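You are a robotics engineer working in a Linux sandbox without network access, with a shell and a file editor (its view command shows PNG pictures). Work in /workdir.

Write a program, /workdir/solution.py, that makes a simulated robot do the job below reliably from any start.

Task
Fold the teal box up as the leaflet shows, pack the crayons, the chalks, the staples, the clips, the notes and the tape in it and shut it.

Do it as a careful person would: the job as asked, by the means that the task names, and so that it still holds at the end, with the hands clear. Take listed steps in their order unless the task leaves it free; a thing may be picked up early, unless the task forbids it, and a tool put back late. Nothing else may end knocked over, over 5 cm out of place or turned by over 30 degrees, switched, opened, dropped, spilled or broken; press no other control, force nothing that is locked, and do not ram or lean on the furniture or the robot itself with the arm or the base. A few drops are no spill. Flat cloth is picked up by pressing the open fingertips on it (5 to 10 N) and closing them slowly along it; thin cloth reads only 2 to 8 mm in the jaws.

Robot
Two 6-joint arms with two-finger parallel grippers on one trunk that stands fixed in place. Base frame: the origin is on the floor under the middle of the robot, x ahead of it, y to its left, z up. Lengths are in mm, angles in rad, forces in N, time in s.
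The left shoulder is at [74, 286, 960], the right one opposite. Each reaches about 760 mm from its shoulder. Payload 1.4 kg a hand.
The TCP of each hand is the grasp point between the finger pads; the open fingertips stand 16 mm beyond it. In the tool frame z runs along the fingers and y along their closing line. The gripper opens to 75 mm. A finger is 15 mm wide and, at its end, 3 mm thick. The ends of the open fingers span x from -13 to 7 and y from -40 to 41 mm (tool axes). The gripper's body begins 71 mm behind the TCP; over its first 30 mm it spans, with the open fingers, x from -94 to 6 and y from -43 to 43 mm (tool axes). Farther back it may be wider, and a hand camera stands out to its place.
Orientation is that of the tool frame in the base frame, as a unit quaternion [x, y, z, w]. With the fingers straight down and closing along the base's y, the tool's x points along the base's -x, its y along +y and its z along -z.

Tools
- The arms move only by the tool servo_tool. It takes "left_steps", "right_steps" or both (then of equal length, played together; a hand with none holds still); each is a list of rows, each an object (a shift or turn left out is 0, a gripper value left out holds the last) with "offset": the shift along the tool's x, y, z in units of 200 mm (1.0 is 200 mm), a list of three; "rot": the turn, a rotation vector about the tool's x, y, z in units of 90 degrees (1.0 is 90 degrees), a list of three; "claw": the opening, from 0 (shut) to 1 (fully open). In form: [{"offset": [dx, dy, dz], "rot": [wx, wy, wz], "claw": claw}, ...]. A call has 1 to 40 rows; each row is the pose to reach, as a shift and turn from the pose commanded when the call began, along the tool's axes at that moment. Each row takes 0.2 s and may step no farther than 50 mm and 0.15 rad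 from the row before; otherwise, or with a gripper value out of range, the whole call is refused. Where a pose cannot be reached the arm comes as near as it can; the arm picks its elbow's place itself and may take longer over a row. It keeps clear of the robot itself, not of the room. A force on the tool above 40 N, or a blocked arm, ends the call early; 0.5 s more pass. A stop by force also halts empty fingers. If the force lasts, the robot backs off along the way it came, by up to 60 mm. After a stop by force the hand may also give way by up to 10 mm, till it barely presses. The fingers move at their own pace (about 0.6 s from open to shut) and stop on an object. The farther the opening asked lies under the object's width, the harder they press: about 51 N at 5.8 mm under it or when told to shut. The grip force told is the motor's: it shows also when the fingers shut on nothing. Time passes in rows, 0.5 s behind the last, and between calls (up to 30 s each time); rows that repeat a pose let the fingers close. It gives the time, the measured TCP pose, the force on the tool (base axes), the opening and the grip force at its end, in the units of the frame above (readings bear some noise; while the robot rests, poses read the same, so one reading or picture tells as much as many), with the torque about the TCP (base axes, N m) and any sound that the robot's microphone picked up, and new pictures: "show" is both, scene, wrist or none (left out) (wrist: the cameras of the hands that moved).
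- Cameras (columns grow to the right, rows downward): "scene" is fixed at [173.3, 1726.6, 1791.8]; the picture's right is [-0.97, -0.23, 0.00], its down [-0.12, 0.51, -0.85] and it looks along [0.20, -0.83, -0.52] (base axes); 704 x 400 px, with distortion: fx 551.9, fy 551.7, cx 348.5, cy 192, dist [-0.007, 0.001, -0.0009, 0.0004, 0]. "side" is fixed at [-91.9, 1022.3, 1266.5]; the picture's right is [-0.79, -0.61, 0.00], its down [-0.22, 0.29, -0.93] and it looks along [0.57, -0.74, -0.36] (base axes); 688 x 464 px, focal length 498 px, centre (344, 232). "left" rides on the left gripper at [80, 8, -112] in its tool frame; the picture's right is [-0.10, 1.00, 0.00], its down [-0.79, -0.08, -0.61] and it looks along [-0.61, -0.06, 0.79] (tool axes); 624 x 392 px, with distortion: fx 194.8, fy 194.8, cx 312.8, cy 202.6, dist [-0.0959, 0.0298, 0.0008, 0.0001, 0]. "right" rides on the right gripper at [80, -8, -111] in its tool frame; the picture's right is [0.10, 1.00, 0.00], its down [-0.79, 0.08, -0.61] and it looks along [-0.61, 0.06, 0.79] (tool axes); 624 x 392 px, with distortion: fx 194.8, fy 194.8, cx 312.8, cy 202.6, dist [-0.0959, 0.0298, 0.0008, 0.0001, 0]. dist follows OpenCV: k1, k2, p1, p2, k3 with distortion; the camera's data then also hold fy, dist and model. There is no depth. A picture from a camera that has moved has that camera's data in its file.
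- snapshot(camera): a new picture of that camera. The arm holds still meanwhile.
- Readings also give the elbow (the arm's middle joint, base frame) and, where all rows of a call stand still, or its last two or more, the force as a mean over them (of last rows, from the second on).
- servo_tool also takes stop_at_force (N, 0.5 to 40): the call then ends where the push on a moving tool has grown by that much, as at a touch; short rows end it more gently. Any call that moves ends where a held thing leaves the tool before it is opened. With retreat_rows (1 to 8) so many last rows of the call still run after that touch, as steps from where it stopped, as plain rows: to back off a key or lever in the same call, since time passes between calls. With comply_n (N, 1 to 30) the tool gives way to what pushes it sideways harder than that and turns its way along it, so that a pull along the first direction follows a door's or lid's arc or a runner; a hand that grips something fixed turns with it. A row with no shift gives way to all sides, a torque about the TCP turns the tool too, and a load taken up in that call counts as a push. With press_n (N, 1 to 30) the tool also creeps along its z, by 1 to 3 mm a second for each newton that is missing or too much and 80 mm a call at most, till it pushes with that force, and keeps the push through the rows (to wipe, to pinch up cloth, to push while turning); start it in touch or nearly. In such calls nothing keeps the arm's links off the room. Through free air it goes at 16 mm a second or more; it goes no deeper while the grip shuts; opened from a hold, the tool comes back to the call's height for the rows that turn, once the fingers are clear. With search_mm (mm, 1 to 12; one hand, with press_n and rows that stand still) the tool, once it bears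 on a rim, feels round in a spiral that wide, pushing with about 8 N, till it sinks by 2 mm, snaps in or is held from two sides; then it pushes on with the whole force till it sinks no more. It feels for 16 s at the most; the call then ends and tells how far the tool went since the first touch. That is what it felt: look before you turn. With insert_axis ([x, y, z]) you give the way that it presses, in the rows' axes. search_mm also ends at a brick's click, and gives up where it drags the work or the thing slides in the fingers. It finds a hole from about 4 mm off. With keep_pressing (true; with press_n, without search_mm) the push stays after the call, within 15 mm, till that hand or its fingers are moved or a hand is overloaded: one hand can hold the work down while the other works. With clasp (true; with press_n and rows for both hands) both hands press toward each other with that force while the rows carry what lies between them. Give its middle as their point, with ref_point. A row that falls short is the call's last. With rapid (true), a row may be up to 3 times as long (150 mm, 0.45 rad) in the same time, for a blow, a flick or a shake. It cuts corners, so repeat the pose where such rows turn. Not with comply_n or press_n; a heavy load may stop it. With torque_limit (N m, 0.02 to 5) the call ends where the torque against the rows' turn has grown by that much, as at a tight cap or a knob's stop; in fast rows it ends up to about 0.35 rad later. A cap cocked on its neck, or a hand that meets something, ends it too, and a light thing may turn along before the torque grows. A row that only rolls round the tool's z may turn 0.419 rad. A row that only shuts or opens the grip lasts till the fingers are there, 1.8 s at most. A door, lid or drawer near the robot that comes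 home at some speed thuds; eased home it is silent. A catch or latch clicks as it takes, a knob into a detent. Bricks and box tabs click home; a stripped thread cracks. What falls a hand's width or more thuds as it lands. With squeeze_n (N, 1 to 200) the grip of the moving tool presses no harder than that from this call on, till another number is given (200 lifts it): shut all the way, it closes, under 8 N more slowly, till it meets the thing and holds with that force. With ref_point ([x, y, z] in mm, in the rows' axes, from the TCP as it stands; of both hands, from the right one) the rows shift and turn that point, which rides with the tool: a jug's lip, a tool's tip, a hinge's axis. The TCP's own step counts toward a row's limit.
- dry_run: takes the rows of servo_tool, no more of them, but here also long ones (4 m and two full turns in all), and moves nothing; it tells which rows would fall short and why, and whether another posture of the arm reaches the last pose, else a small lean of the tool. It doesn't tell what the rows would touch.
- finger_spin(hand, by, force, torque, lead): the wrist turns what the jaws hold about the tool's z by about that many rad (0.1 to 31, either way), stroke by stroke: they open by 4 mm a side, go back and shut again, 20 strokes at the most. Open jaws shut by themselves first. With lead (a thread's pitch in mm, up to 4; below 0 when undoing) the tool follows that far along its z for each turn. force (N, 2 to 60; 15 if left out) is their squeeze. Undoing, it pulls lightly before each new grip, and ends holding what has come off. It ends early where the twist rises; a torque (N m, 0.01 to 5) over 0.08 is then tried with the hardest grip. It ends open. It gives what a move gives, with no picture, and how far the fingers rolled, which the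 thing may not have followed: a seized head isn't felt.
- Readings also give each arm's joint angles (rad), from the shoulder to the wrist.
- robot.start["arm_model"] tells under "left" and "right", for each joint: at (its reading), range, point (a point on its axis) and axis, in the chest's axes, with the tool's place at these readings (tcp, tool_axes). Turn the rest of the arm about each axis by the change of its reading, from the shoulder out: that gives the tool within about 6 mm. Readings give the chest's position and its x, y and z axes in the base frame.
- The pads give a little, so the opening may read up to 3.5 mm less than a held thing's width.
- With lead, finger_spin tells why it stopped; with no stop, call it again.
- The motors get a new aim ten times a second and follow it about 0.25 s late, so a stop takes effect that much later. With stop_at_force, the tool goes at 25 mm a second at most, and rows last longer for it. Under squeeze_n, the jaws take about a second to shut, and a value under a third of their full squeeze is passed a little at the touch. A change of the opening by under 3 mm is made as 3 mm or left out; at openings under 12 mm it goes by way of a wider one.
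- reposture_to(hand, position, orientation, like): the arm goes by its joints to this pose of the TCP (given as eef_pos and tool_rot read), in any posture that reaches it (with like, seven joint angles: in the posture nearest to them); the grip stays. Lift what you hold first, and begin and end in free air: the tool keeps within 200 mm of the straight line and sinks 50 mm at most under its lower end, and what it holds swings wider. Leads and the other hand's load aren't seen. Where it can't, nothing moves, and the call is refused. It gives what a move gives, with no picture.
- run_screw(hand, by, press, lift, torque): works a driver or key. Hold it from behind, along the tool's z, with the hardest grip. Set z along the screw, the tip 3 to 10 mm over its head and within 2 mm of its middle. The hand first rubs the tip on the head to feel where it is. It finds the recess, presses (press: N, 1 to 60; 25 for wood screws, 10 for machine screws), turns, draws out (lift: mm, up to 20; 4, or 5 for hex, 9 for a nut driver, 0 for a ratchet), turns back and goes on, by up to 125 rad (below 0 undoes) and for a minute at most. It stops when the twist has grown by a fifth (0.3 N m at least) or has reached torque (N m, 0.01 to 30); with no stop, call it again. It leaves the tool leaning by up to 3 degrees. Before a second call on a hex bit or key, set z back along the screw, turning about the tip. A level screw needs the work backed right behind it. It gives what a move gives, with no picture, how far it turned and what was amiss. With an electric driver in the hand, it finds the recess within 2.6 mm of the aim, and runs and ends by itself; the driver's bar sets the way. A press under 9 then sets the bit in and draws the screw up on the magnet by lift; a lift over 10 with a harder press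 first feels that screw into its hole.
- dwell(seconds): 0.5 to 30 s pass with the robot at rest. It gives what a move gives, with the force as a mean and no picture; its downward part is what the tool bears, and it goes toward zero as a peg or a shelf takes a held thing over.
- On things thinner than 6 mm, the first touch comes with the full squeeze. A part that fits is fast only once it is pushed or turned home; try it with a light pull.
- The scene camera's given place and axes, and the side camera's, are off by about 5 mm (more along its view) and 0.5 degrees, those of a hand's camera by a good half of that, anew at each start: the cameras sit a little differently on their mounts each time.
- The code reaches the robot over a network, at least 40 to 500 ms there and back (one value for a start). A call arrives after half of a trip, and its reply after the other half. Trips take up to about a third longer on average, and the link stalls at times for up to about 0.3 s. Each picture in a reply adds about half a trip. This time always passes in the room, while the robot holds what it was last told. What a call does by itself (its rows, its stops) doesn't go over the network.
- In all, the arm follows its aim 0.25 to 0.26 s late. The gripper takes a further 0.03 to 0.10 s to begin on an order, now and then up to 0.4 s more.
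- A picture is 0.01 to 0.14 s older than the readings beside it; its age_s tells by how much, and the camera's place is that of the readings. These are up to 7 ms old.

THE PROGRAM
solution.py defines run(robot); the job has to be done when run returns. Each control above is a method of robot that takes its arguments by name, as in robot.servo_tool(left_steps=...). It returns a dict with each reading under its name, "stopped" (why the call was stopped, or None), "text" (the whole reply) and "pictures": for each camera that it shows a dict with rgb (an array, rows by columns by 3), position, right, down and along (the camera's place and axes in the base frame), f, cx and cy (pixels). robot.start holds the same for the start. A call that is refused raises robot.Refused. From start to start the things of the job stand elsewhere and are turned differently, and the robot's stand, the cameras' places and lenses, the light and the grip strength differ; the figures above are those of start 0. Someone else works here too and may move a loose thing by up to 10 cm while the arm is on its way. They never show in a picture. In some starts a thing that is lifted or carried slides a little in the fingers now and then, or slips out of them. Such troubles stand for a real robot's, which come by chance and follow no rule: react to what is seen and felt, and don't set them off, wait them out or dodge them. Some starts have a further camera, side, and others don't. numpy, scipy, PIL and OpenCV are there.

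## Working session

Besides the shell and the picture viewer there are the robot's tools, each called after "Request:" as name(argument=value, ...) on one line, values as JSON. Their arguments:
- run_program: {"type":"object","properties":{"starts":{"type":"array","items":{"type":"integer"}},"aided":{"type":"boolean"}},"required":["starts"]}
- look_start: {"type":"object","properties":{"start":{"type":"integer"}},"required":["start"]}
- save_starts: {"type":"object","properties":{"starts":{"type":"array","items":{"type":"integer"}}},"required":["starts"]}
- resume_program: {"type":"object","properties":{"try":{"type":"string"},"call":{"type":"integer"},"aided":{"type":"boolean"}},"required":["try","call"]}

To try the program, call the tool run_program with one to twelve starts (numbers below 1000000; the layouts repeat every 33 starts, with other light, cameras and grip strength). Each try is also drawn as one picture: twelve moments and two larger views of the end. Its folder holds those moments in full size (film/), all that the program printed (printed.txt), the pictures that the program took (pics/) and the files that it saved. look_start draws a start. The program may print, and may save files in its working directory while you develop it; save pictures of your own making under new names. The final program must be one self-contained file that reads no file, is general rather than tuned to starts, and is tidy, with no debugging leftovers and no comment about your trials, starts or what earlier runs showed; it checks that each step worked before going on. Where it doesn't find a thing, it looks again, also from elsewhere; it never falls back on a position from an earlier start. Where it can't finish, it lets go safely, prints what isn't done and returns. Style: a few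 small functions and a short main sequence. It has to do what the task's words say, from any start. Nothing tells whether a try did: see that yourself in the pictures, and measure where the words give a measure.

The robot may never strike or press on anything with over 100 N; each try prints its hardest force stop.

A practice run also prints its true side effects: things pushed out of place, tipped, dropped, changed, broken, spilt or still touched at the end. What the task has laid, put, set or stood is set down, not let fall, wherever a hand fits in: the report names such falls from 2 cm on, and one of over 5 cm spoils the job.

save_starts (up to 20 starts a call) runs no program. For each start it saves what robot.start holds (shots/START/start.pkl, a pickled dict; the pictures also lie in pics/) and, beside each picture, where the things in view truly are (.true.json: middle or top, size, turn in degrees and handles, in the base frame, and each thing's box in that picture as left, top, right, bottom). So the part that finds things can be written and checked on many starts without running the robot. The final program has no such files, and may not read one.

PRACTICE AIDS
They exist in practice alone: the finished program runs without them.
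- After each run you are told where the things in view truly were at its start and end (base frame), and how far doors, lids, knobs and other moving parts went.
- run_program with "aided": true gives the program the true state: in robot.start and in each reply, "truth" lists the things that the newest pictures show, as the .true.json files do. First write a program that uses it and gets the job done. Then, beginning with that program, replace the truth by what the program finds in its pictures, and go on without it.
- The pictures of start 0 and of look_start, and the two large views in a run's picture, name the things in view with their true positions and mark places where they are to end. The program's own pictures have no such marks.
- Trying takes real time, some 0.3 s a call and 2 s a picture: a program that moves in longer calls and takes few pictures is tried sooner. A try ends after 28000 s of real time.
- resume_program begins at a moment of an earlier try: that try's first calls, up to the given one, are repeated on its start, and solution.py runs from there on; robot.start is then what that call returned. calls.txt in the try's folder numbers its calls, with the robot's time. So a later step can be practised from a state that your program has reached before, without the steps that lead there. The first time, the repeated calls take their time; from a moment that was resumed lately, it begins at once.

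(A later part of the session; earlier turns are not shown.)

View /workdir/v/a.png

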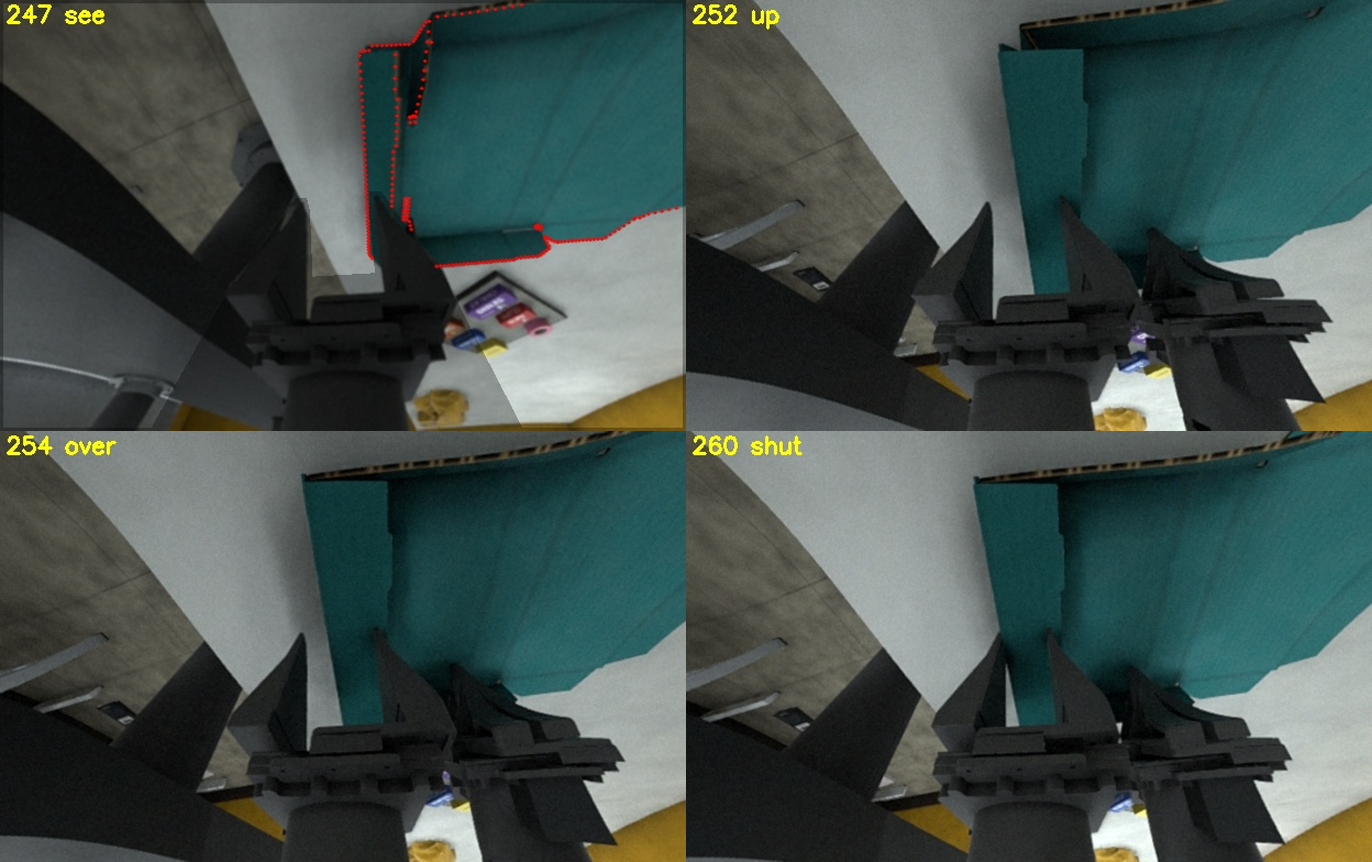

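```bash
cd /workdir; ls; wc -l src/*.py; cat src/a_geom.py src/b_view.py src/c_box.py
```

```text
__pycache__
cal1.pkl
cal1.py
cal2.py
cases.py
dbg.py
dv.py
ex_ear.py
feas.py
kin.py
kin0.py
kp.py
lay.py
lay2.py
mk.py
mock.py
mont.py
outl.pkl
outl.py
pics
runs
shots
sol.py
solution.py
src
start0
t1.py
up.py
v
xl.py
   84 src/a_geom.py
   73 src/b_view.py
  161 src/c_box.py
  201 src/d_arm.py
  126 src/e_look.py
  128 src/f_fold.py
  102 src/g_tray.py
    6 src/z_dev.py
  881 total
"""Fold a mailer box up from its flat blank, pack six things in it and shut it.

Lengths are in mm, forces in N and angles in degrees (joints in rad).  The box frame lies on the table under the
middle of the box's floor, with y toward the lid.  The hands' cameras measure the box before and after each step.
"""
import collections
import itertools

import cv2
import numpy as np
from numpy.linalg import inv, norm
from scipy.ndimage import map_coordinates
from scipy.optimize import least_squares, minimize
from scipy.spatial import ConvexHull
from scipy.spatial.transform import Rotation

X, Y, Z = np.eye(3)
TABLE = 740.0


class Failed(Exception):
    """A step did not work, even when tried again."""


# ---------------------------------------------------------------- geometry

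def rot(vector):
    return cv2.Rodrigues(np.asarray(vector, float))[0]


def rotvec(matrix):
    return Rotation.from_matrix(matrix).as_rotvec()


def pose(matrix=np.eye(3), point=(0, 0, 0)):
    result = np.eye(4)
    result[:3, :3], result[:3, 3] = matrix, point
    return result


def shift(x, y, z):
    return pose(point=(x, y, z))


def turn(axis, angle, about=(0, 0, 0)):
    matrix = rot(np.multiply(axis, np.radians(angle)))
    return pose(matrix, about - matrix @ about)


def apply(frame, points):
    return np.asarray(points, float) @ frame[:3, :3].T + frame[:3, 3]


def blend(a, b, part):
    return pose(a[:3, :3] @ rot(rotvec(a[:3, :3].T @ b[:3, :3]) * part), a[:3, 3] + (b[:3, 3] - a[:3, 3]) * part)


def apart(a, b):
    """The distance and the angle between two poses."""
    return norm(a[:3, 3] - b[:3, 3]), np.degrees(norm(rotvec(a[:3, :3].T @ b[:3, :3])))


def on_table(x, y, yaw):
    return shift(x, y, TABLE) @ turn(Z, yaw)


def heading(vector):
    return np.degrees(np.arctan2(vector[1], vector[0]))


def place_of(frame):
    return np.array([frame[0, 3], frame[1, 3], heading(frame[:, 0])])


def wrap(angle):
    return (angle + 180) % 360 - 180


def cos_sin(angle):
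    return np.cos(np.radians(angle)), np.sin(np.radians(angle))


def unit(vectors):
    return vectors / np.maximum(norm(vectors, axis=-1, keepdims=True), 1e-9)
# ---------------------------------------------------------------- pictures

class View:
    """A picture with its lens and its camera's pose."""

    def __init__(self, picture):
        axes = np.array([picture['right'], picture['down'], picture['along']], float).T
        self.pose = pose(Rotation.from_matrix(axes).as_matrix(), picture['position'])
        self.focal = np.array([picture['f'], picture.get('fy', picture['f'])])
        self.centre = np.array([picture['cx'], picture['cy']])
        self.dist = np.array(picture.get('dist', np.zeros(5)), float)
        self.rgb = cv2.GaussianBlur(np.asarray(picture['rgb'], np.float32), (0, 0), 0.8)
        red, green, blue = cv2.split(self.rgb)
        self.tint = green - red
        self.purity = self.tint / (green + red + 8)
        self.teal = (self.purity > 0.22) & (blue > 0.65 * green) & (blue < 1.45 * green)
        self.clear = np.ones(self.teal.shape, np.uint8)

    def project(self, points):
        """Pixels of points given in the camera's frame."""
        flat = np.clip(points[..., :2] / np.maximum(points[..., 2:], 1e-3), -3, 3)
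        x, y = flat[..., 0], flat[..., 1]
        k1, k2, p1, p2, k3 = self.dist
        r = x * x + y * y
        gain = 1 + r * (k1 + r * (k2 + r * k3))
        bent = [x * gain + 2 * p1 * x * y + p2 * (r + 2 * x * x), y * gain + 2 * p2 * x * y + p1 * (r + 2 * y * y)]
        return np.stack(bent, -1) * self.focal + self.centre

    def rays(self, pixels):
        flat = ((np.asarray(pixels, float) - self.centre) / self.focal).reshape(-1, 1, 2)
        flat = cv2.undistortPointsIter(flat, np.eye(3), self.dist, None, None, (cv2.TERM_CRITERIA_COUNT, 12, 0))[:, 0]
        return np.c_[flat, np.ones(len(flat))]

    def on_plane(self, pixels, height):
        """Where the pixels' rays meet a level plane."""
        rays = self.rays(pixels) @ self.pose[:3, :3].T
        return self.pose[:3, 3] + rays * ((height - self.pose[2, 3]) / np.minimum(rays[:, 2:], -1e-3))

    def outline(self, points, along, outward):
        """Pixels of outline points and the outward normals there."""
        pixels = self.project(points)
        normals = unit(self.project(points + along) - pixels)[:, ::-1] * [1, -1]
        return pixels, normals * np.sign(((self.project(points + outward) - pixels) * normals).sum(1))[:, None]


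def sample(image, pixels, order=1):
    return map_coordinates(image, [pixels[..., 1], pixels[..., 0]], order=order, output=np.float32)


def find_edges(image, pixels, normals, reach, gate=None):
    """Seek along each normal where the image falls most steeply; give that pixel and the fall."""
    steps = np.arange(-reach - 1, reach + 1.01, 0.5)
    spots = pixels[:, None] + normals[:, None] * steps[:, None]
    fall = sample(image, spots - normals[:, None]) - sample(image, spots + normals[:, None])
    allowed = 1 if gate is None else gate(spots - 2 * normals[:, None], spots + 2 * normals[:, None])
    best = (fall * allowed * (1 - 0.5 * (steps / reach) ** 2))[:, 2:-2].argmax(1) + 2
    rows = np.arange(len(pixels))
    near = best[:, None] + np.arange(-2, 3)
    weights = np.maximum(fall[rows[:, None], near], 0) ** 3 + 1e-9
    offsets = (steps[near] * weights).sum(1) / weights.sum(1)
    return pixels + normals * offsets[:, None], (fall * allowed)[rows, best]


def settle(misses, start, slack, scale):
    """Robust least squares on pixel misses, each unknown held near zero within its slack; gives its spread too."""
    x = np.array(start, float)
    for _ in range(3):
        miss = misses(x)
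        slopes = np.array([(misses(x + 0.01 * step) - miss) / 0.01 for step in np.eye(len(x))])
        weighted = slopes / (1 + (miss / scale) ** 2) / (2 * scale) ** 2
        spread = inv(weighted @ slopes.T + np.diag(slack ** -2.0))
        x = x - spread @ (weighted @ miss + x / slack ** 2)
    return x, np.sqrt(np.diag(spread))
# ---------------------------------------------------------------- the box and how it is seen

CARD = 3.0


def mirrored(half):
    return half + [(-x, y) for x, y in reversed(half)]


def blank():
    """The panels: name -> parent, outward direction, distance of the hinge, outline."""
    panels = {
        'floor': (None, Y, 0, mirrored([(106.5, -74), (106.5, 74)])),
        'front wall': ('floor', -Y, 74, mirrored([(106.5, -119.1), (106.5, -74)])),
        'wall top': ('front wall', -Y, 119.1, mirrored([(103.9, -125.9), (103.9, -119.1)])),
        'inner wall': ('wall top', -Y, 125.9, mirrored(
            [(42, -169), (42, -172), (77, -172), (77, -169), (101.3, -169), (103.7, -125.9)])),
        'back wall': ('floor', Y, 74, mirrored([(106.5, 74), (106.5, 118.8)])),
        'lid': ('back wall', Y, 118.8, mirrored([(102.3, 118.8), (102.3, 257)])),
        'tuck': ('lid', Y, 257, mirrored([(97.8, 257), (85.4, 294.1)]))}
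    right = {
        'side': ('floor', X, 106.5, [(106.5, -70.7), (152, -70.7), (152, 70.7), (106.5, 70.7)]),
        'front ear': ('side', -Y, 70.7, [(109.5, -70.7), (109.5, -129.4), (140, -129.4), (150, -109.7), (150, -70.7)]),
        'back ear': ('side', Y, 70.7, [(150, 70.7), (150, 103.6), (140, 123.3), (109.5, 123.3), (109.5, 70.7)]),
        'wing': ('lid', X, 102.3, [(102.3, 126), (112, 130.5), (121, 137), (130.5, 149.5), (139.2, 166.8),
                                   (139.2, 236), (102.3, 251.2)])}
    for side, sign in (('right ', 1), ('left ', -1)):
        for name, (parent, outward, hinge, outline) in right.items():
            panels[side + name] = (side + parent if parent == 'side' else parent, outward * [sign, 1, 1], hinge,
                                   [(sign * x, y) for x, y in outline[::sign]])
    return panels


PANELS = blank()
NAMES = list(PANELS)
SLOTS = [[(x, -70), (x, -65), (x + 36.5, -65), (x + 36.5, -70)] for x in (-77.5, 41)]


def panel_map():
    """Which panel lies where in the flat blank, in cells of a quarter millimetre."""
    cells = np.full((2000, 1300), 255, np.uint8)
    for index, outline in [*enumerate(panel[3] for panel in PANELS.values()), *((255, slot) for slot in SLOTS)]:
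        cv2.fillPoly(cells, [np.int32((np.add(outline, [162, 190]) * 4).round())], index)
    return cells


def rim_points():
    """Points along the panels' rims in the flat blank: their panels, places and directions."""
    found = []
    for index, outline in [*enumerate(panel[3] for panel in PANELS.values()), *((0, slot) for slot in SLOTS)]:
        corners = np.c_[outline, np.full(len(outline), CARD / 2)]
        for a, b in zip(corners, np.roll(corners, -1, 0)):
            count = int(norm(b - a) / 5) if norm(b - a) > 9 else 0
            found += [(index, a + (b - a) * (k + 0.5) / count, unit(b - a)) for k in range(count)]
    return map(np.array, zip(*found))


PANEL_MAP = panel_map()
RIM_PANEL, RIM_POINT, RIM_ALONG = rim_points()


def panel_frames(angles):
    """For each panel, the pose that takes it from the flat blank to its place in the box frame."""
    frames = {None: np.eye(4)}
    for name, (parent, outward, hinge, _) in PANELS.items():
        axis = [outward[1], -outward[0], 0]
        frames[name] = frames[parent] @ turn(axis, angles[name], outward * hinge + Z * CARD / 2)
    return np.array([frames[name] for name in NAMES])


def carried(frames, points, weight=1):
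    return np.einsum('nij,nj->ni', frames[:, :3, :3], points) + weight * frames[:, :3, 3]


def cast(frames, rays):
    """For rays from the frames' origin: the depth at which each meets the card, and whether on a teal face."""
    depth, teal = np.full(len(rays), np.inf), np.zeros(len(rays), bool)
    for index, back in enumerate(inv(frames)):
        eye, local = back[:3, 3], rays @ back[:3, :3].T
        for layer, level in enumerate(np.linspace(0, CARD, 3)[::-1 if eye[2] > CARD / 2 else 1]):
            reach = (level - eye[2]) / (local[:, 2] + 1e-9)
            cells = np.clip((eye[:2] + local[:, :2] * reach[:, None] + [162, 190]) * 4 + 0.5, 0, [1299, 1999])
            hit = (PANEL_MAP[cells[:, 1].astype(int), cells[:, 0].astype(int)] == index) & (reach > 0) & (reach < depth)
            depth[hit], teal[hit] = reach[hit], layer == 0 and abs(eye[2] - CARD / 2) > CARD / 2
    return depth, teal


def visible_rim(view, frames):
    """The rim points where a teal face should be seen to end: panels, places in the blank, pixels, normals."""
    facing = np.sign(inv(frames)[:, 2, 3] - CARD / 2)[RIM_PANEL]
    flat, own = RIM_POINT + np.outer(facing, Z) * CARD / 2, frames[RIM_PANEL]
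    points = carried(own, flat)
    pixels, normals = view.outline(points, carried(own, RIM_ALONG, 0), carried(own, np.cross(RIM_ALONG, Z), 0))
    depth, inside = cast(frames, view.rays(pixels - 1.5 * normals))
    outside = cast(frames, view.rays(pixels + normals))[1]
    good = inside & ~outside & (abs(depth - points[:, 2]) < 10) & (points[:, 2] > 30)
    good &= sample(view.clear, pixels, 0) > 0
    return RIM_PANEL[good], flat[good], pixels[good], normals[good]


def fit_box(view, frame, angles, loose, reaches, pivot, tilt=1.5):
    """Fit the box's pose and its loose angles (name -> slack) to the teal edges.

    Gives the pose, the angles, the spreads of the unknowns and the share of the expected edges that was found.
    """
    def state(x):
        moved = frame @ shift(*(pivot + x[3:6])) @ pose(rot(np.radians(x[:3]))) @ shift(*-pivot)
        return moved, {**angles, **{name: angles[name] + change for name, change in zip(loose, x[6:])}}

    def frames_of(x):
        moved, bent = state(x)
        return inv(view.pose) @ moved @ panel_frames(bent)

    def gate(inner, outer):
        purity = sample(view.purity, inner)
        return ((purity > 0.22) & (sample(view.purity, outer) < 0.7 * purity)
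                & (sample(view.clear, outer, 0) > 0))

    slack = np.r_[tilt, tilt, 10, 30, 30, 5 * tilt, list(loose.values())]
    x, spread, share = 0 * slack, slack, 0
    for reach in reaches:
        panels, flat, pixels, normals = visible_rim(view, frames_of(x))
        edges, fall = find_edges(view.tint, pixels, normals, reach, gate)
        good = fall > 4
        if good.sum() < 25:
            return frame, angles, slack, 0

        def misses(x):
            return ((view.project(carried(frames_of(x)[panels], flat)) - edges) * normals).sum(1)[good]

        x, spread = settle(misses, x, slack, reach / 4)
        share = (abs(misses(x)) < 1.2).sum() / len(good)
    return *state(x), spread, share


def teal_mismatch(view, frame, angles):
    """The teal that is missing on the card or shows beside it, as a share of the card in view."""
    pixels = np.argwhere(view.clear[::4, ::4])[:, ::-1] * 4
    depth, expected = cast(inv(view.pose) @ frame @ panel_frames(angles), view.rays(pixels))
    beside = np.isinf(depth) & (abs(apply(inv(frame), view.on_plane(pixels, TABLE)) - Y * 60) < [190, 270, 50]).all(1)
    return np.where(view.teal[pixels[:, 1], pixels[:, 0]], beside, expected).sum() / max(expected.sum(), 1)


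def search_box(views, angles, places):
    """The place on the table (x, y, yaw), at or near one of those given, where the card covers most teal."""
    rows, columns = np.mgrid[20:2000:56, 20:1300:56].reshape(2, -1)
    owner = PANEL_MAP[rows, columns]
    flat = np.c_[columns / 4 - 162, rows / 4 - 190, 0 * rows + CARD / 2][owner < 255]
    points = carried(panel_frames(angles)[owner[owner < 255]], flat)
    maps = [cv2.GaussianBlur(np.float32(view.teal * 1.3 - 0.3) * view.clear, (0, 0), 2) for view in views]

    def cover(place):
        return sum(sample(image, view.project(apply(inv(view.pose) @ on_table(*place), points))).mean()
                   for view, image in zip(views, maps)) / len(views)

    tries = [minimize(lambda place: -cover(place), start, method='Nelder-Mead',
                      options={'initial_simplex': start + np.vstack([np.zeros(3), np.diag([20, 20, 10])]),
                               'xatol': 0.5, 'fatol': 1})
             for start in np.array(sorted(places, key=cover)[-6:], float)]
    best = min(tries, key=lambda result: result.fun)
    return best.x, -best.fun
```

```bash
cd /workdir; cat src/d_arm.py src/e_look.py
```

```text
# ---------------------------------------------------------------- the arms

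JOINTS = [0, 1, 3, 4, 5, 6]
STIFFNESS = np.array([80, 80, 80, 10, 10, 10]) * 1e3         # N mm per rad
STICTION = np.array([4.5, 13, 10, 9, 7.5, 7.5]) / 1e3        # rad by which a joint trails its command
FINGER_END, JAWS = 16.0, 75.0
FINGER_OUTLINE = np.array([(-27.1, 0, -28), (-6.8, 0, -2), (5.2, 0, 0), (5.2, 3.1, 0), (5, 5.6, -14), (5, 8.7, -30)])
FINGER = np.array([(x, y, z) for xs, ys, z in (((-7, 5), (0, 3), 0), ((-70, 6), (0, 20), -76)) for x in xs for y in ys])
BODY = np.array(list(itertools.product((-94, 8), (-45, 45), (-74, -150))))
CAMERA = np.array(list(itertools.product((55, 105), (-30, 30), (-111, -151))))

Aim = collections.namedtuple('Aim', 'pose gap push', defaults=(None, None, (0, 0, 0)))


def hand_parts(gap):
    """The corners of the fingers, the gripper's body and the camera, in the frame of the fingertips."""
    return [(FINGER + Y * gap / 2) * [1, side, 1] for side in (1, -1)] + [BODY, CAMERA]


def pointing(point, yaw, pitch=0, roll=0):
    """The fingertips at a point, pointing down and by pitch toward yaw."""
    return pose(Rotation.from_euler('ZYZ', [yaw, 180 - pitch, roll], degrees=True).as_matrix(), point)


class Arm:
    """One arm: its kinematics, what was learnt of its errors and what it was last told.  Poses are the fingertips'."""

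    def __init__(self, start, name):
        model = start['arm_model'][name]
        chest = np.round(start['chest position'], -1)
        self.name = name
        self.axes = unit(np.array(model['axis'])[JOINTS])
        self.pivots = np.array(model['point'])[JOINTS] + chest
        self.rest = np.array(model['at'])[JOINTS]
        self.low, self.high = np.array(model['range'])[JOINTS].T
        tool = Rotation.from_matrix(np.array(model['tool_axes']).T).as_matrix()
        self.home = pose(tool, model['tcp'] + chest) @ shift(0, 0, FINGER_END)
        self.shoulder = np.r_[self.pivots[0, :2], self.pivots[1, 2]]
        self.offsets = np.zeros(6)
        self.gap = JAWS
        self.note(start)
        self.restart(start)
        self.mount = inv(self.command @ shift(0, 0, FINGER_END)) @ View(start['pictures'][name]).pose

    def note(self, reply):
        self.read = np.array(reply[self.name + '_joint angles'])[JOINTS]
        self.opening = reply[self.name + '_opening']
        self.force = np.array(reply[self.name + '_wrist_force'])

    def restart(self, reply):
        """Go on from the measured pose, as the robot does after a stop."""
        self.command = pose(Rotation.from_quat(reply[self.name + '_tool_rot']).as_matrix(), reply[self.name + '_eef_pos'])
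        self.joints, self.lead, self.push = self.read, np.zeros(6), np.zeros(3)
        self.goal = self.tip()

    def forward(self, joints):
        """The nominal pose at these joints, and how its point moves with each."""
        frame, axes, pivots = np.eye(4), [], []
        for axis, pivot, angle in zip(self.axes, self.pivots, np.degrees(joints - self.rest)):
            axes.append(frame[:3, :3] @ axis)
            pivots.append(apply(frame, pivot))
            frame = frame @ turn(axis, angle, pivot)
        frame = frame @ self.home
        return frame, np.cross(axes, frame[:3, 3] - pivots)

    def tip(self, joints=None):
        return self.forward((self.read if joints is None else joints) + self.offsets)[0]

    def solve(self, poses):
        """The joints for each of the poses, and how much room each leaves to the arm's limits (rad)."""
        sign, upper, fore, bend = np.sign(self.axes[0, 2]), 264.0, 252.2, 0.2402
        across, along = poses[..., :3, 0], poses[..., :3, 2]
        wrist = poses[..., :3, 3] - 44 * across - (166.4 + FINGER_END) * along - self.shoulder
        out = unit(wrist * [1, 1, 0])
        slope = np.arctan2((along * out).sum(-1), along[..., 2]) % (2 * np.pi)
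        normal = out * np.cos(slope)[..., None] - Z * np.sin(slope)[..., None]
        radius = norm(wrist[..., :2], axis=-1) - 20 - 74 * np.sin(slope)
        height = wrist[..., 2] - 74 * np.cos(slope)
        stretch = (radius ** 2 + height ** 2 - upper ** 2 - fore ** 2) / (2 * upper * fore)
        elbow = np.arccos(np.clip(stretch, -1, 1))
        lift = np.arctan2(radius, height) - np.arctan2(fore * np.sin(elbow), upper + fore * np.cos(elbow))
        roll = np.arctan2((across * np.cross(along, normal)).sum(-1), (across * normal).sum(-1))
        joints = np.stack([sign * np.arctan2(out[..., 1], out[..., 0]), lift, elbow + bend, slope - lift - elbow - bend,
                           np.arccos(sign * (along * np.cross(Z, out)).sum(-1)), sign * roll], -1) - self.offsets
        room = np.minimum(joints - self.low, self.high - joints).min(-1)
        return joints, np.minimum(room, 2 * (0.98 - stretch))

    def nearest(self, target):
        """The joints for a pose, the hand leaning and rolling just as much as it takes to get there."""
        leans = np.radians(np.r_[0:70:0.25, 0:-50:-0.25])
        poses = np.repeat(target[None], len(leans), 0)
        side = unit(np.cross(target[:3, 3] - self.shoulder, Z))
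        poses[:, :3, :3] = Rotation.from_rotvec(np.outer(leans, side)).as_matrix() @ target[:3, :3]
        for _ in range(2):
            roll = self.solve(poses)[0][:, 5]
            excess = (roll - np.clip(roll, self.low[5] + 0.04, self.high[5] - 0.04)) * np.sign(self.axes[0, 2])
            poses[:, :3, :3] = poses[:, :3, :3] @ Rotation.from_rotvec(np.outer(-excess, Z)).as_matrix()
        joints, room = self.solve(poses)
        return np.clip(joints[np.argmin(abs(leans) + 1e3 * np.maximum(0.02 - room, 0))], self.low, self.high)

    def line(self, aims, step):
        """Rows of joints, gap and push that go straight from aim to aim, by step mm at a time."""
        rows = []
        for target, gap, push in aims:
            target, push = self.goal if target is None else target, np.array(push, float)
            self.gap = self.gap if gap is None else gap
            distance, angle = apart(self.goal, target)
            count = int(np.ceil(max(distance / step, angle / min(7, 0.6 * step), norm(push - self.push) / 3, 1)))
            rows += [(self.nearest(blend(self.goal, target, part)), self.gap, self.push + (push - self.push) * part)
                     for part in np.arange(1, count + 1) / count]
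            self.goal, self.push = target, push
        return rows

    def swing(self, target, gap=None):
        """Rows that go to a pose joint by joint, never lower than at either end."""
        ends = np.array([self.nearest(self.goal), self.nearest(target)])
        self.goal, self.push, self.gap = self.tip(ends[1]), np.zeros(3), self.gap if gap is None else gap
        heights = [self.tip(joints)[2, 3] for joints in ends]
        count = int(np.ceil(max(apart(self.tip(ends[0]), self.goal)[0] / 35, np.ptp(ends, axis=0).max() / 0.11, 1)))
        rows = []
        for part in np.arange(1, count + 1) / count:
            joints = ends[0] + (ends[1] - ends[0]) * part
            sag = heights[0] + (heights[1] - heights[0]) * part - self.tip(joints)[2, 3]
            rows.append((self.nearest(shift(0, 0, sag) @ self.tip(joints)) if sag > 1 else joints, self.gap, self.push))
        return rows

    def order(self, joints, push):
        """The pose to command so that the soft joints come to these angles and press with this force."""
        self.lead = np.clip(self.lead + 3 * (joints - self.joints), -STICTION, STICTION)
        self.joints = joints
        asked = joints + self.lead + self.forward(joints)[1] @ push / STIFFNESS
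        return self.forward(np.clip(asked, self.low + 0.006, self.high - 0.006))[0] @ shift(0, 0, -FINGER_END)

    def view(self, picture):
        """The hand camera's picture, placed by the corrected kinematics and with the hand itself masked."""
        view = View(picture)
        view.pose = self.tip() @ self.mount
        for corners in hand_parts(self.opening)[:3]:
            cv2.fillConvexPoly(view.clear, cv2.convexHull(np.int32(view.project(apply(inv(self.mount), corners)))), 0)
        view.clear = cv2.erode(view.clear, np.ones((7, 7), np.uint8), borderValue=0)
        return view

    def fit_mount(self, views):
        """Correct the camera's place on the hand by where the open fingers show in these pictures."""
        dark = -np.mean([view.rgb.max(2) for view in views], 0)
        corners = FINGER_OUTLINE + Y * self.opening / 2
        pieces = [(a + (b - a) * part, unit(b - a)) for a, b in zip(corners, corners[1:])
                  for part in (np.linspace(0.15, 0.85, 6) if norm(b - a) > 5 else [0.5])]
        points, along = (np.vstack([part, part * [1, -1, 1]]) for part in map(np.array, zip(*pieces)))
        points, along, change = apply(inv(self.mount), points), along @ self.mount[:3, :3], np.zeros(3)
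        outward = np.cross(unit(points), along) * np.repeat([-1, 1], len(pieces))[:, None]
        for reach in (12, 8, 4, 2):
            pixels, normals = views[0].outline(points - change, along, outward)
            edges, fall = find_edges(dark, pixels, normals, reach)
            change = settle(lambda x: ((views[0].project(points - x) - edges) * normals).sum(1)[fall > 6],
                            change, np.full(3, 4.0), reach / 8)[0]
        self.mount = self.mount @ shift(*change)


class Rig:
    """Both arms, moved through the robot's calls."""

    def __init__(self, robot):
        self.robot = robot
        self.left, self.right = self.arms = [Arm(robot.start, name) for name in ('left', 'right')]

    def play(self, tracks, **options):
        """Play each arm's rows together; tells whether they ran to their end."""
        count = max(map(len, tracks.values()))
        orders, last = [], {arm: arm.command for arm in tracks}
        for index in range(count):
            rows = {arm: rows[min(index, len(rows) - 1)] for arm, rows in tracks.items()}
            ahead = {arm: arm.order(joints, push) for arm, (joints, _, push) in rows.items()}
            pieces = 1 + int(max(max(np.divide(apart(last[arm], ahead[arm]), (48, 8.2))) for arm in tracks))
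            orders += [{arm: (blend(last[arm], ahead[arm], (k + 1) / pieces), rows[arm][1]) for arm in tracks}
                       for k in range(pieces)]
            last = ahead
        for index in range(0, len(orders), 40):
            batch, steps = orders[index:index + 40], {}
            for arm in tracks:
                moves = [(inv(arm.command) @ order[arm][0], order[arm][1]) for order in batch]
                steps[arm.name + '_steps'] = [
                    {'offset': list(move[:3, 3] / 200), 'rot': list(rotvec(move[:3, :3]) / (np.pi / 2)),
                     'claw': float(np.clip(gap / JAWS, 0, 1))} for move, gap in moves]
                arm.command = batch[-1][arm][0]
            reply = self.robot.servo_tool(**steps, **options)
            for arm in self.arms:
                arm.note(reply)
            if 'now the measured one' in reply['text'] or 'out of reach' in reply['text']:
                for arm in self.arms:
                    arm.restart(reply)
                return False
        return True

    def move(self, arm, aims, step=25, **options):
        return self.play({arm: arm.line(aims, step)}, **options)

    def picture(self, arm):
        """What a hand's camera sees once the arm has come to rest."""
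        arm.note(self.robot.dwell(seconds=0.5))
        return arm.view(self.robot.snapshot(camera=arm.name)['pictures'][arm.name])
# ---------------------------------------------------------------- looking at the box

class Job(Rig):
    """The rig with what is known of the box and its surroundings."""

    def __init__(self, robot):
        super().__init__(robot)
        self.frame = on_table(400, 200, -90)
        self.angles = dict.fromkeys(NAMES, 0.0)

    def local(self, arm):
        """An arm's fingertips in the box frame."""
        return inv(self.frame) @ arm.tip()

    def raised(self, but=()):
        """Points on the rims of the panels that stand off the table."""
        rim = carried(panel_frames(self.angles)[RIM_PANEL], RIM_POINT)
        wanted = (rim[:, 2] > 8) & ~np.isin(RIM_PANEL, [NAMES.index(name) for name in but])
        return apply(self.frame, np.vstack([rim[wanted][::2], -Z * 1e3]))

    def travel(self, arm, target, gap=None):
        """Go to a pose, by way of a height at which the hand clears the box unless it is near."""
        top = 0 if max(apart(arm.goal, target)) < 20 else max(self.raised()[:, 2].max(), TABLE + 40) + 35
        start, end = (shift(0, 0, max(top - spot[2, 3], 0)) @ spot for spot in (arm.goal, target))
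        return self.play({arm: arm.line([Aim(start)], 35) + arm.swing(end, gap) + arm.line([Aim(target)], 35)})

    def aims(self, poses, gap=None, down=0):
        return [Aim(self.frame @ local, gap, -down * Z) for local in poses]

    def from_shoulder(self, arm, point, pitch=0, roll=0):
        """The pose in the box frame at a point of it, leaning away from the arm's shoulder."""
        return pointing(point, heading(point - apply(inv(self.frame), arm.shoulder)), pitch, roll)


def measure(job, arm, view, guesses=({},), tilt=1.0):
    """Update the box's pose and angles from a view, trying each guess at the angles; tells whether it showed."""
    pivot, start = job.local(arm)[:3, 3], place_of(job.frame)
    for attempt in range(2):
        fits = []
        for guess in guesses:
            angles = {**job.angles, **guess}
            loose = {**{name: 3 for name in NAMES if angles[name] > 4}, **dict.fromkeys(guess, 15)}
            place = start
            if attempt:
                around = itertools.product(range(-120, 121, 30), range(-120, 121, 30), range(-36, 37, 12))
                place = search_box([view], angles, start + np.array(list(around)))[0]
            frame, angles, spread, share = fit_box(view, on_table(*place), angles, loose, (24, 16, 8, 4, 2), pivot, tilt)
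            fits.append((share - 4 * teal_mismatch(view, frame, angles), frame, angles, spread))
        quality, frame, angles, spread = max(fits, key=lambda fit: fit[0])
        if quality > 0.55 and spread[3:6].max() < 4:
            job.frame, job.angles = frame, angles
            return True
    return False


def overview(job, arm, guesses=({},), tilt=1.0):
    """Look at the whole box from above, from one place after another till it shows."""
    for point, pitch, roll in (((0, 0, 170), 15, 0), ((0, 0, 250), 25, 50), ((0, 0, 250), 25, -50)):
        job.travel(arm, job.frame @ job.from_shoulder(arm, np.array(point), pitch, roll))
        if measure(job, arm, job.picture(arm), guesses, tilt):
            return
    raise Failed('the box was lost from sight')


def look(job, arm, guesses=({},)):
    """Measure the box from where the hand is, or else from above; tells by how much it was off there."""
    here, before = arm.goal, job.frame
    if not measure(job, arm, job.picture(arm), guesses):
        job.move(arm, [Aim(shift(0, 0, 80) @ here)])
        overview(job, arm, guesses)
        job.travel(arm, shift(0, 0, 80) @ here)
        return np.inf
    return norm(apply(job.frame @ inv(before), here[:3, 3]) - here[:3, 3])


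def park(job, arm):
    side = np.sign(arm.shoulder[1])
    spot = pointing(arm.shoulder + [210, 90 * side, -20], 20 * side)
    if apart(arm.goal, spot)[0] > 20:
        job.travel(arm, spot)


def find_blank(job):
    """Find the flat blank in the first pictures, or else in new ones from above the table."""
    pictures = job.robot.start['pictures']
    views = [arm.view(pictures[arm.name]) for arm in job.arms]
    views += [View(picture) for name, picture in pictures.items() if name not in ('left', 'right')]
    places = list(itertools.product(range(250, 650, 50), range(-400, 500, 50), range(0, 360, 20)))
    for yaw in (-25, 0, -50, None):
        place, cover = search_box(views, job.angles, places)
        if cover > 0.4:
            job.frame = on_table(*place)
            return
        if yaw is not None:
            job.travel(job.left, pointing(job.left.shoulder + apply(turn(Z, yaw), [330, 0, 40]), yaw, 25))
            views = [job.picture(job.left)]
    raise Failed('the box was not found')


def calibrate(job):
    """Learn both cameras' mounts and both arms' joint offsets from pictures of the flat blank."""
    seen = []
    for arm, side in zip(job.arms, (1, -1)):
        views = []
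        for back, height, pitch, roll in ((0, 170, 15, 0), (20, 110, 10, 60), (0, 100, 40, 10), (60, 120, 10, -60)):
            point = Z * height + back * unit(apply(inv(job.frame), arm.shoulder) * [1, 1, 0])
            job.travel(arm, job.frame @ job.from_shoulder(arm, point, pitch, roll * side), JAWS)
            views.append(job.picture(arm))
            if measure(job, arm, views[-1], tilt=4):
                seen.append((arm, arm.read, inv(job.frame) @ views[-1].pose, place_of(job.frame)))
                job.frame = on_table(*place_of(job.frame))
        arm.fit_mount(views)
        park(job, arm)
    if any(sum(sight[0] is arm for sight in seen) < 2 for arm in job.arms):
        return False

    def misses(x):
        job.left.offsets, job.right.offsets = x[:6] / 20, x[6:12] / 20
        pairs = [(arm.tip(read), on_table(*x[12:]) @ camera @ inv(arm.mount)) for arm, read, camera, _ in seen]
        return np.concatenate([x[:12]] + [np.r_[(a - b)[:3, 3], 200 * rotvec(a[:3, :3] @ b[:3, :3].T)] for a, b in pairs])

    best = least_squares(misses, np.r_[np.zeros(12), seen[0][3]], loss='soft_l1', f_scale=2).x
    job.frame, worst = on_table(*best[12:]), abs(misses(best)[12:]).max()
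    for arm in job.arms:
        arm.goal = arm.tip(arm.joints)
    return worst < 6
```

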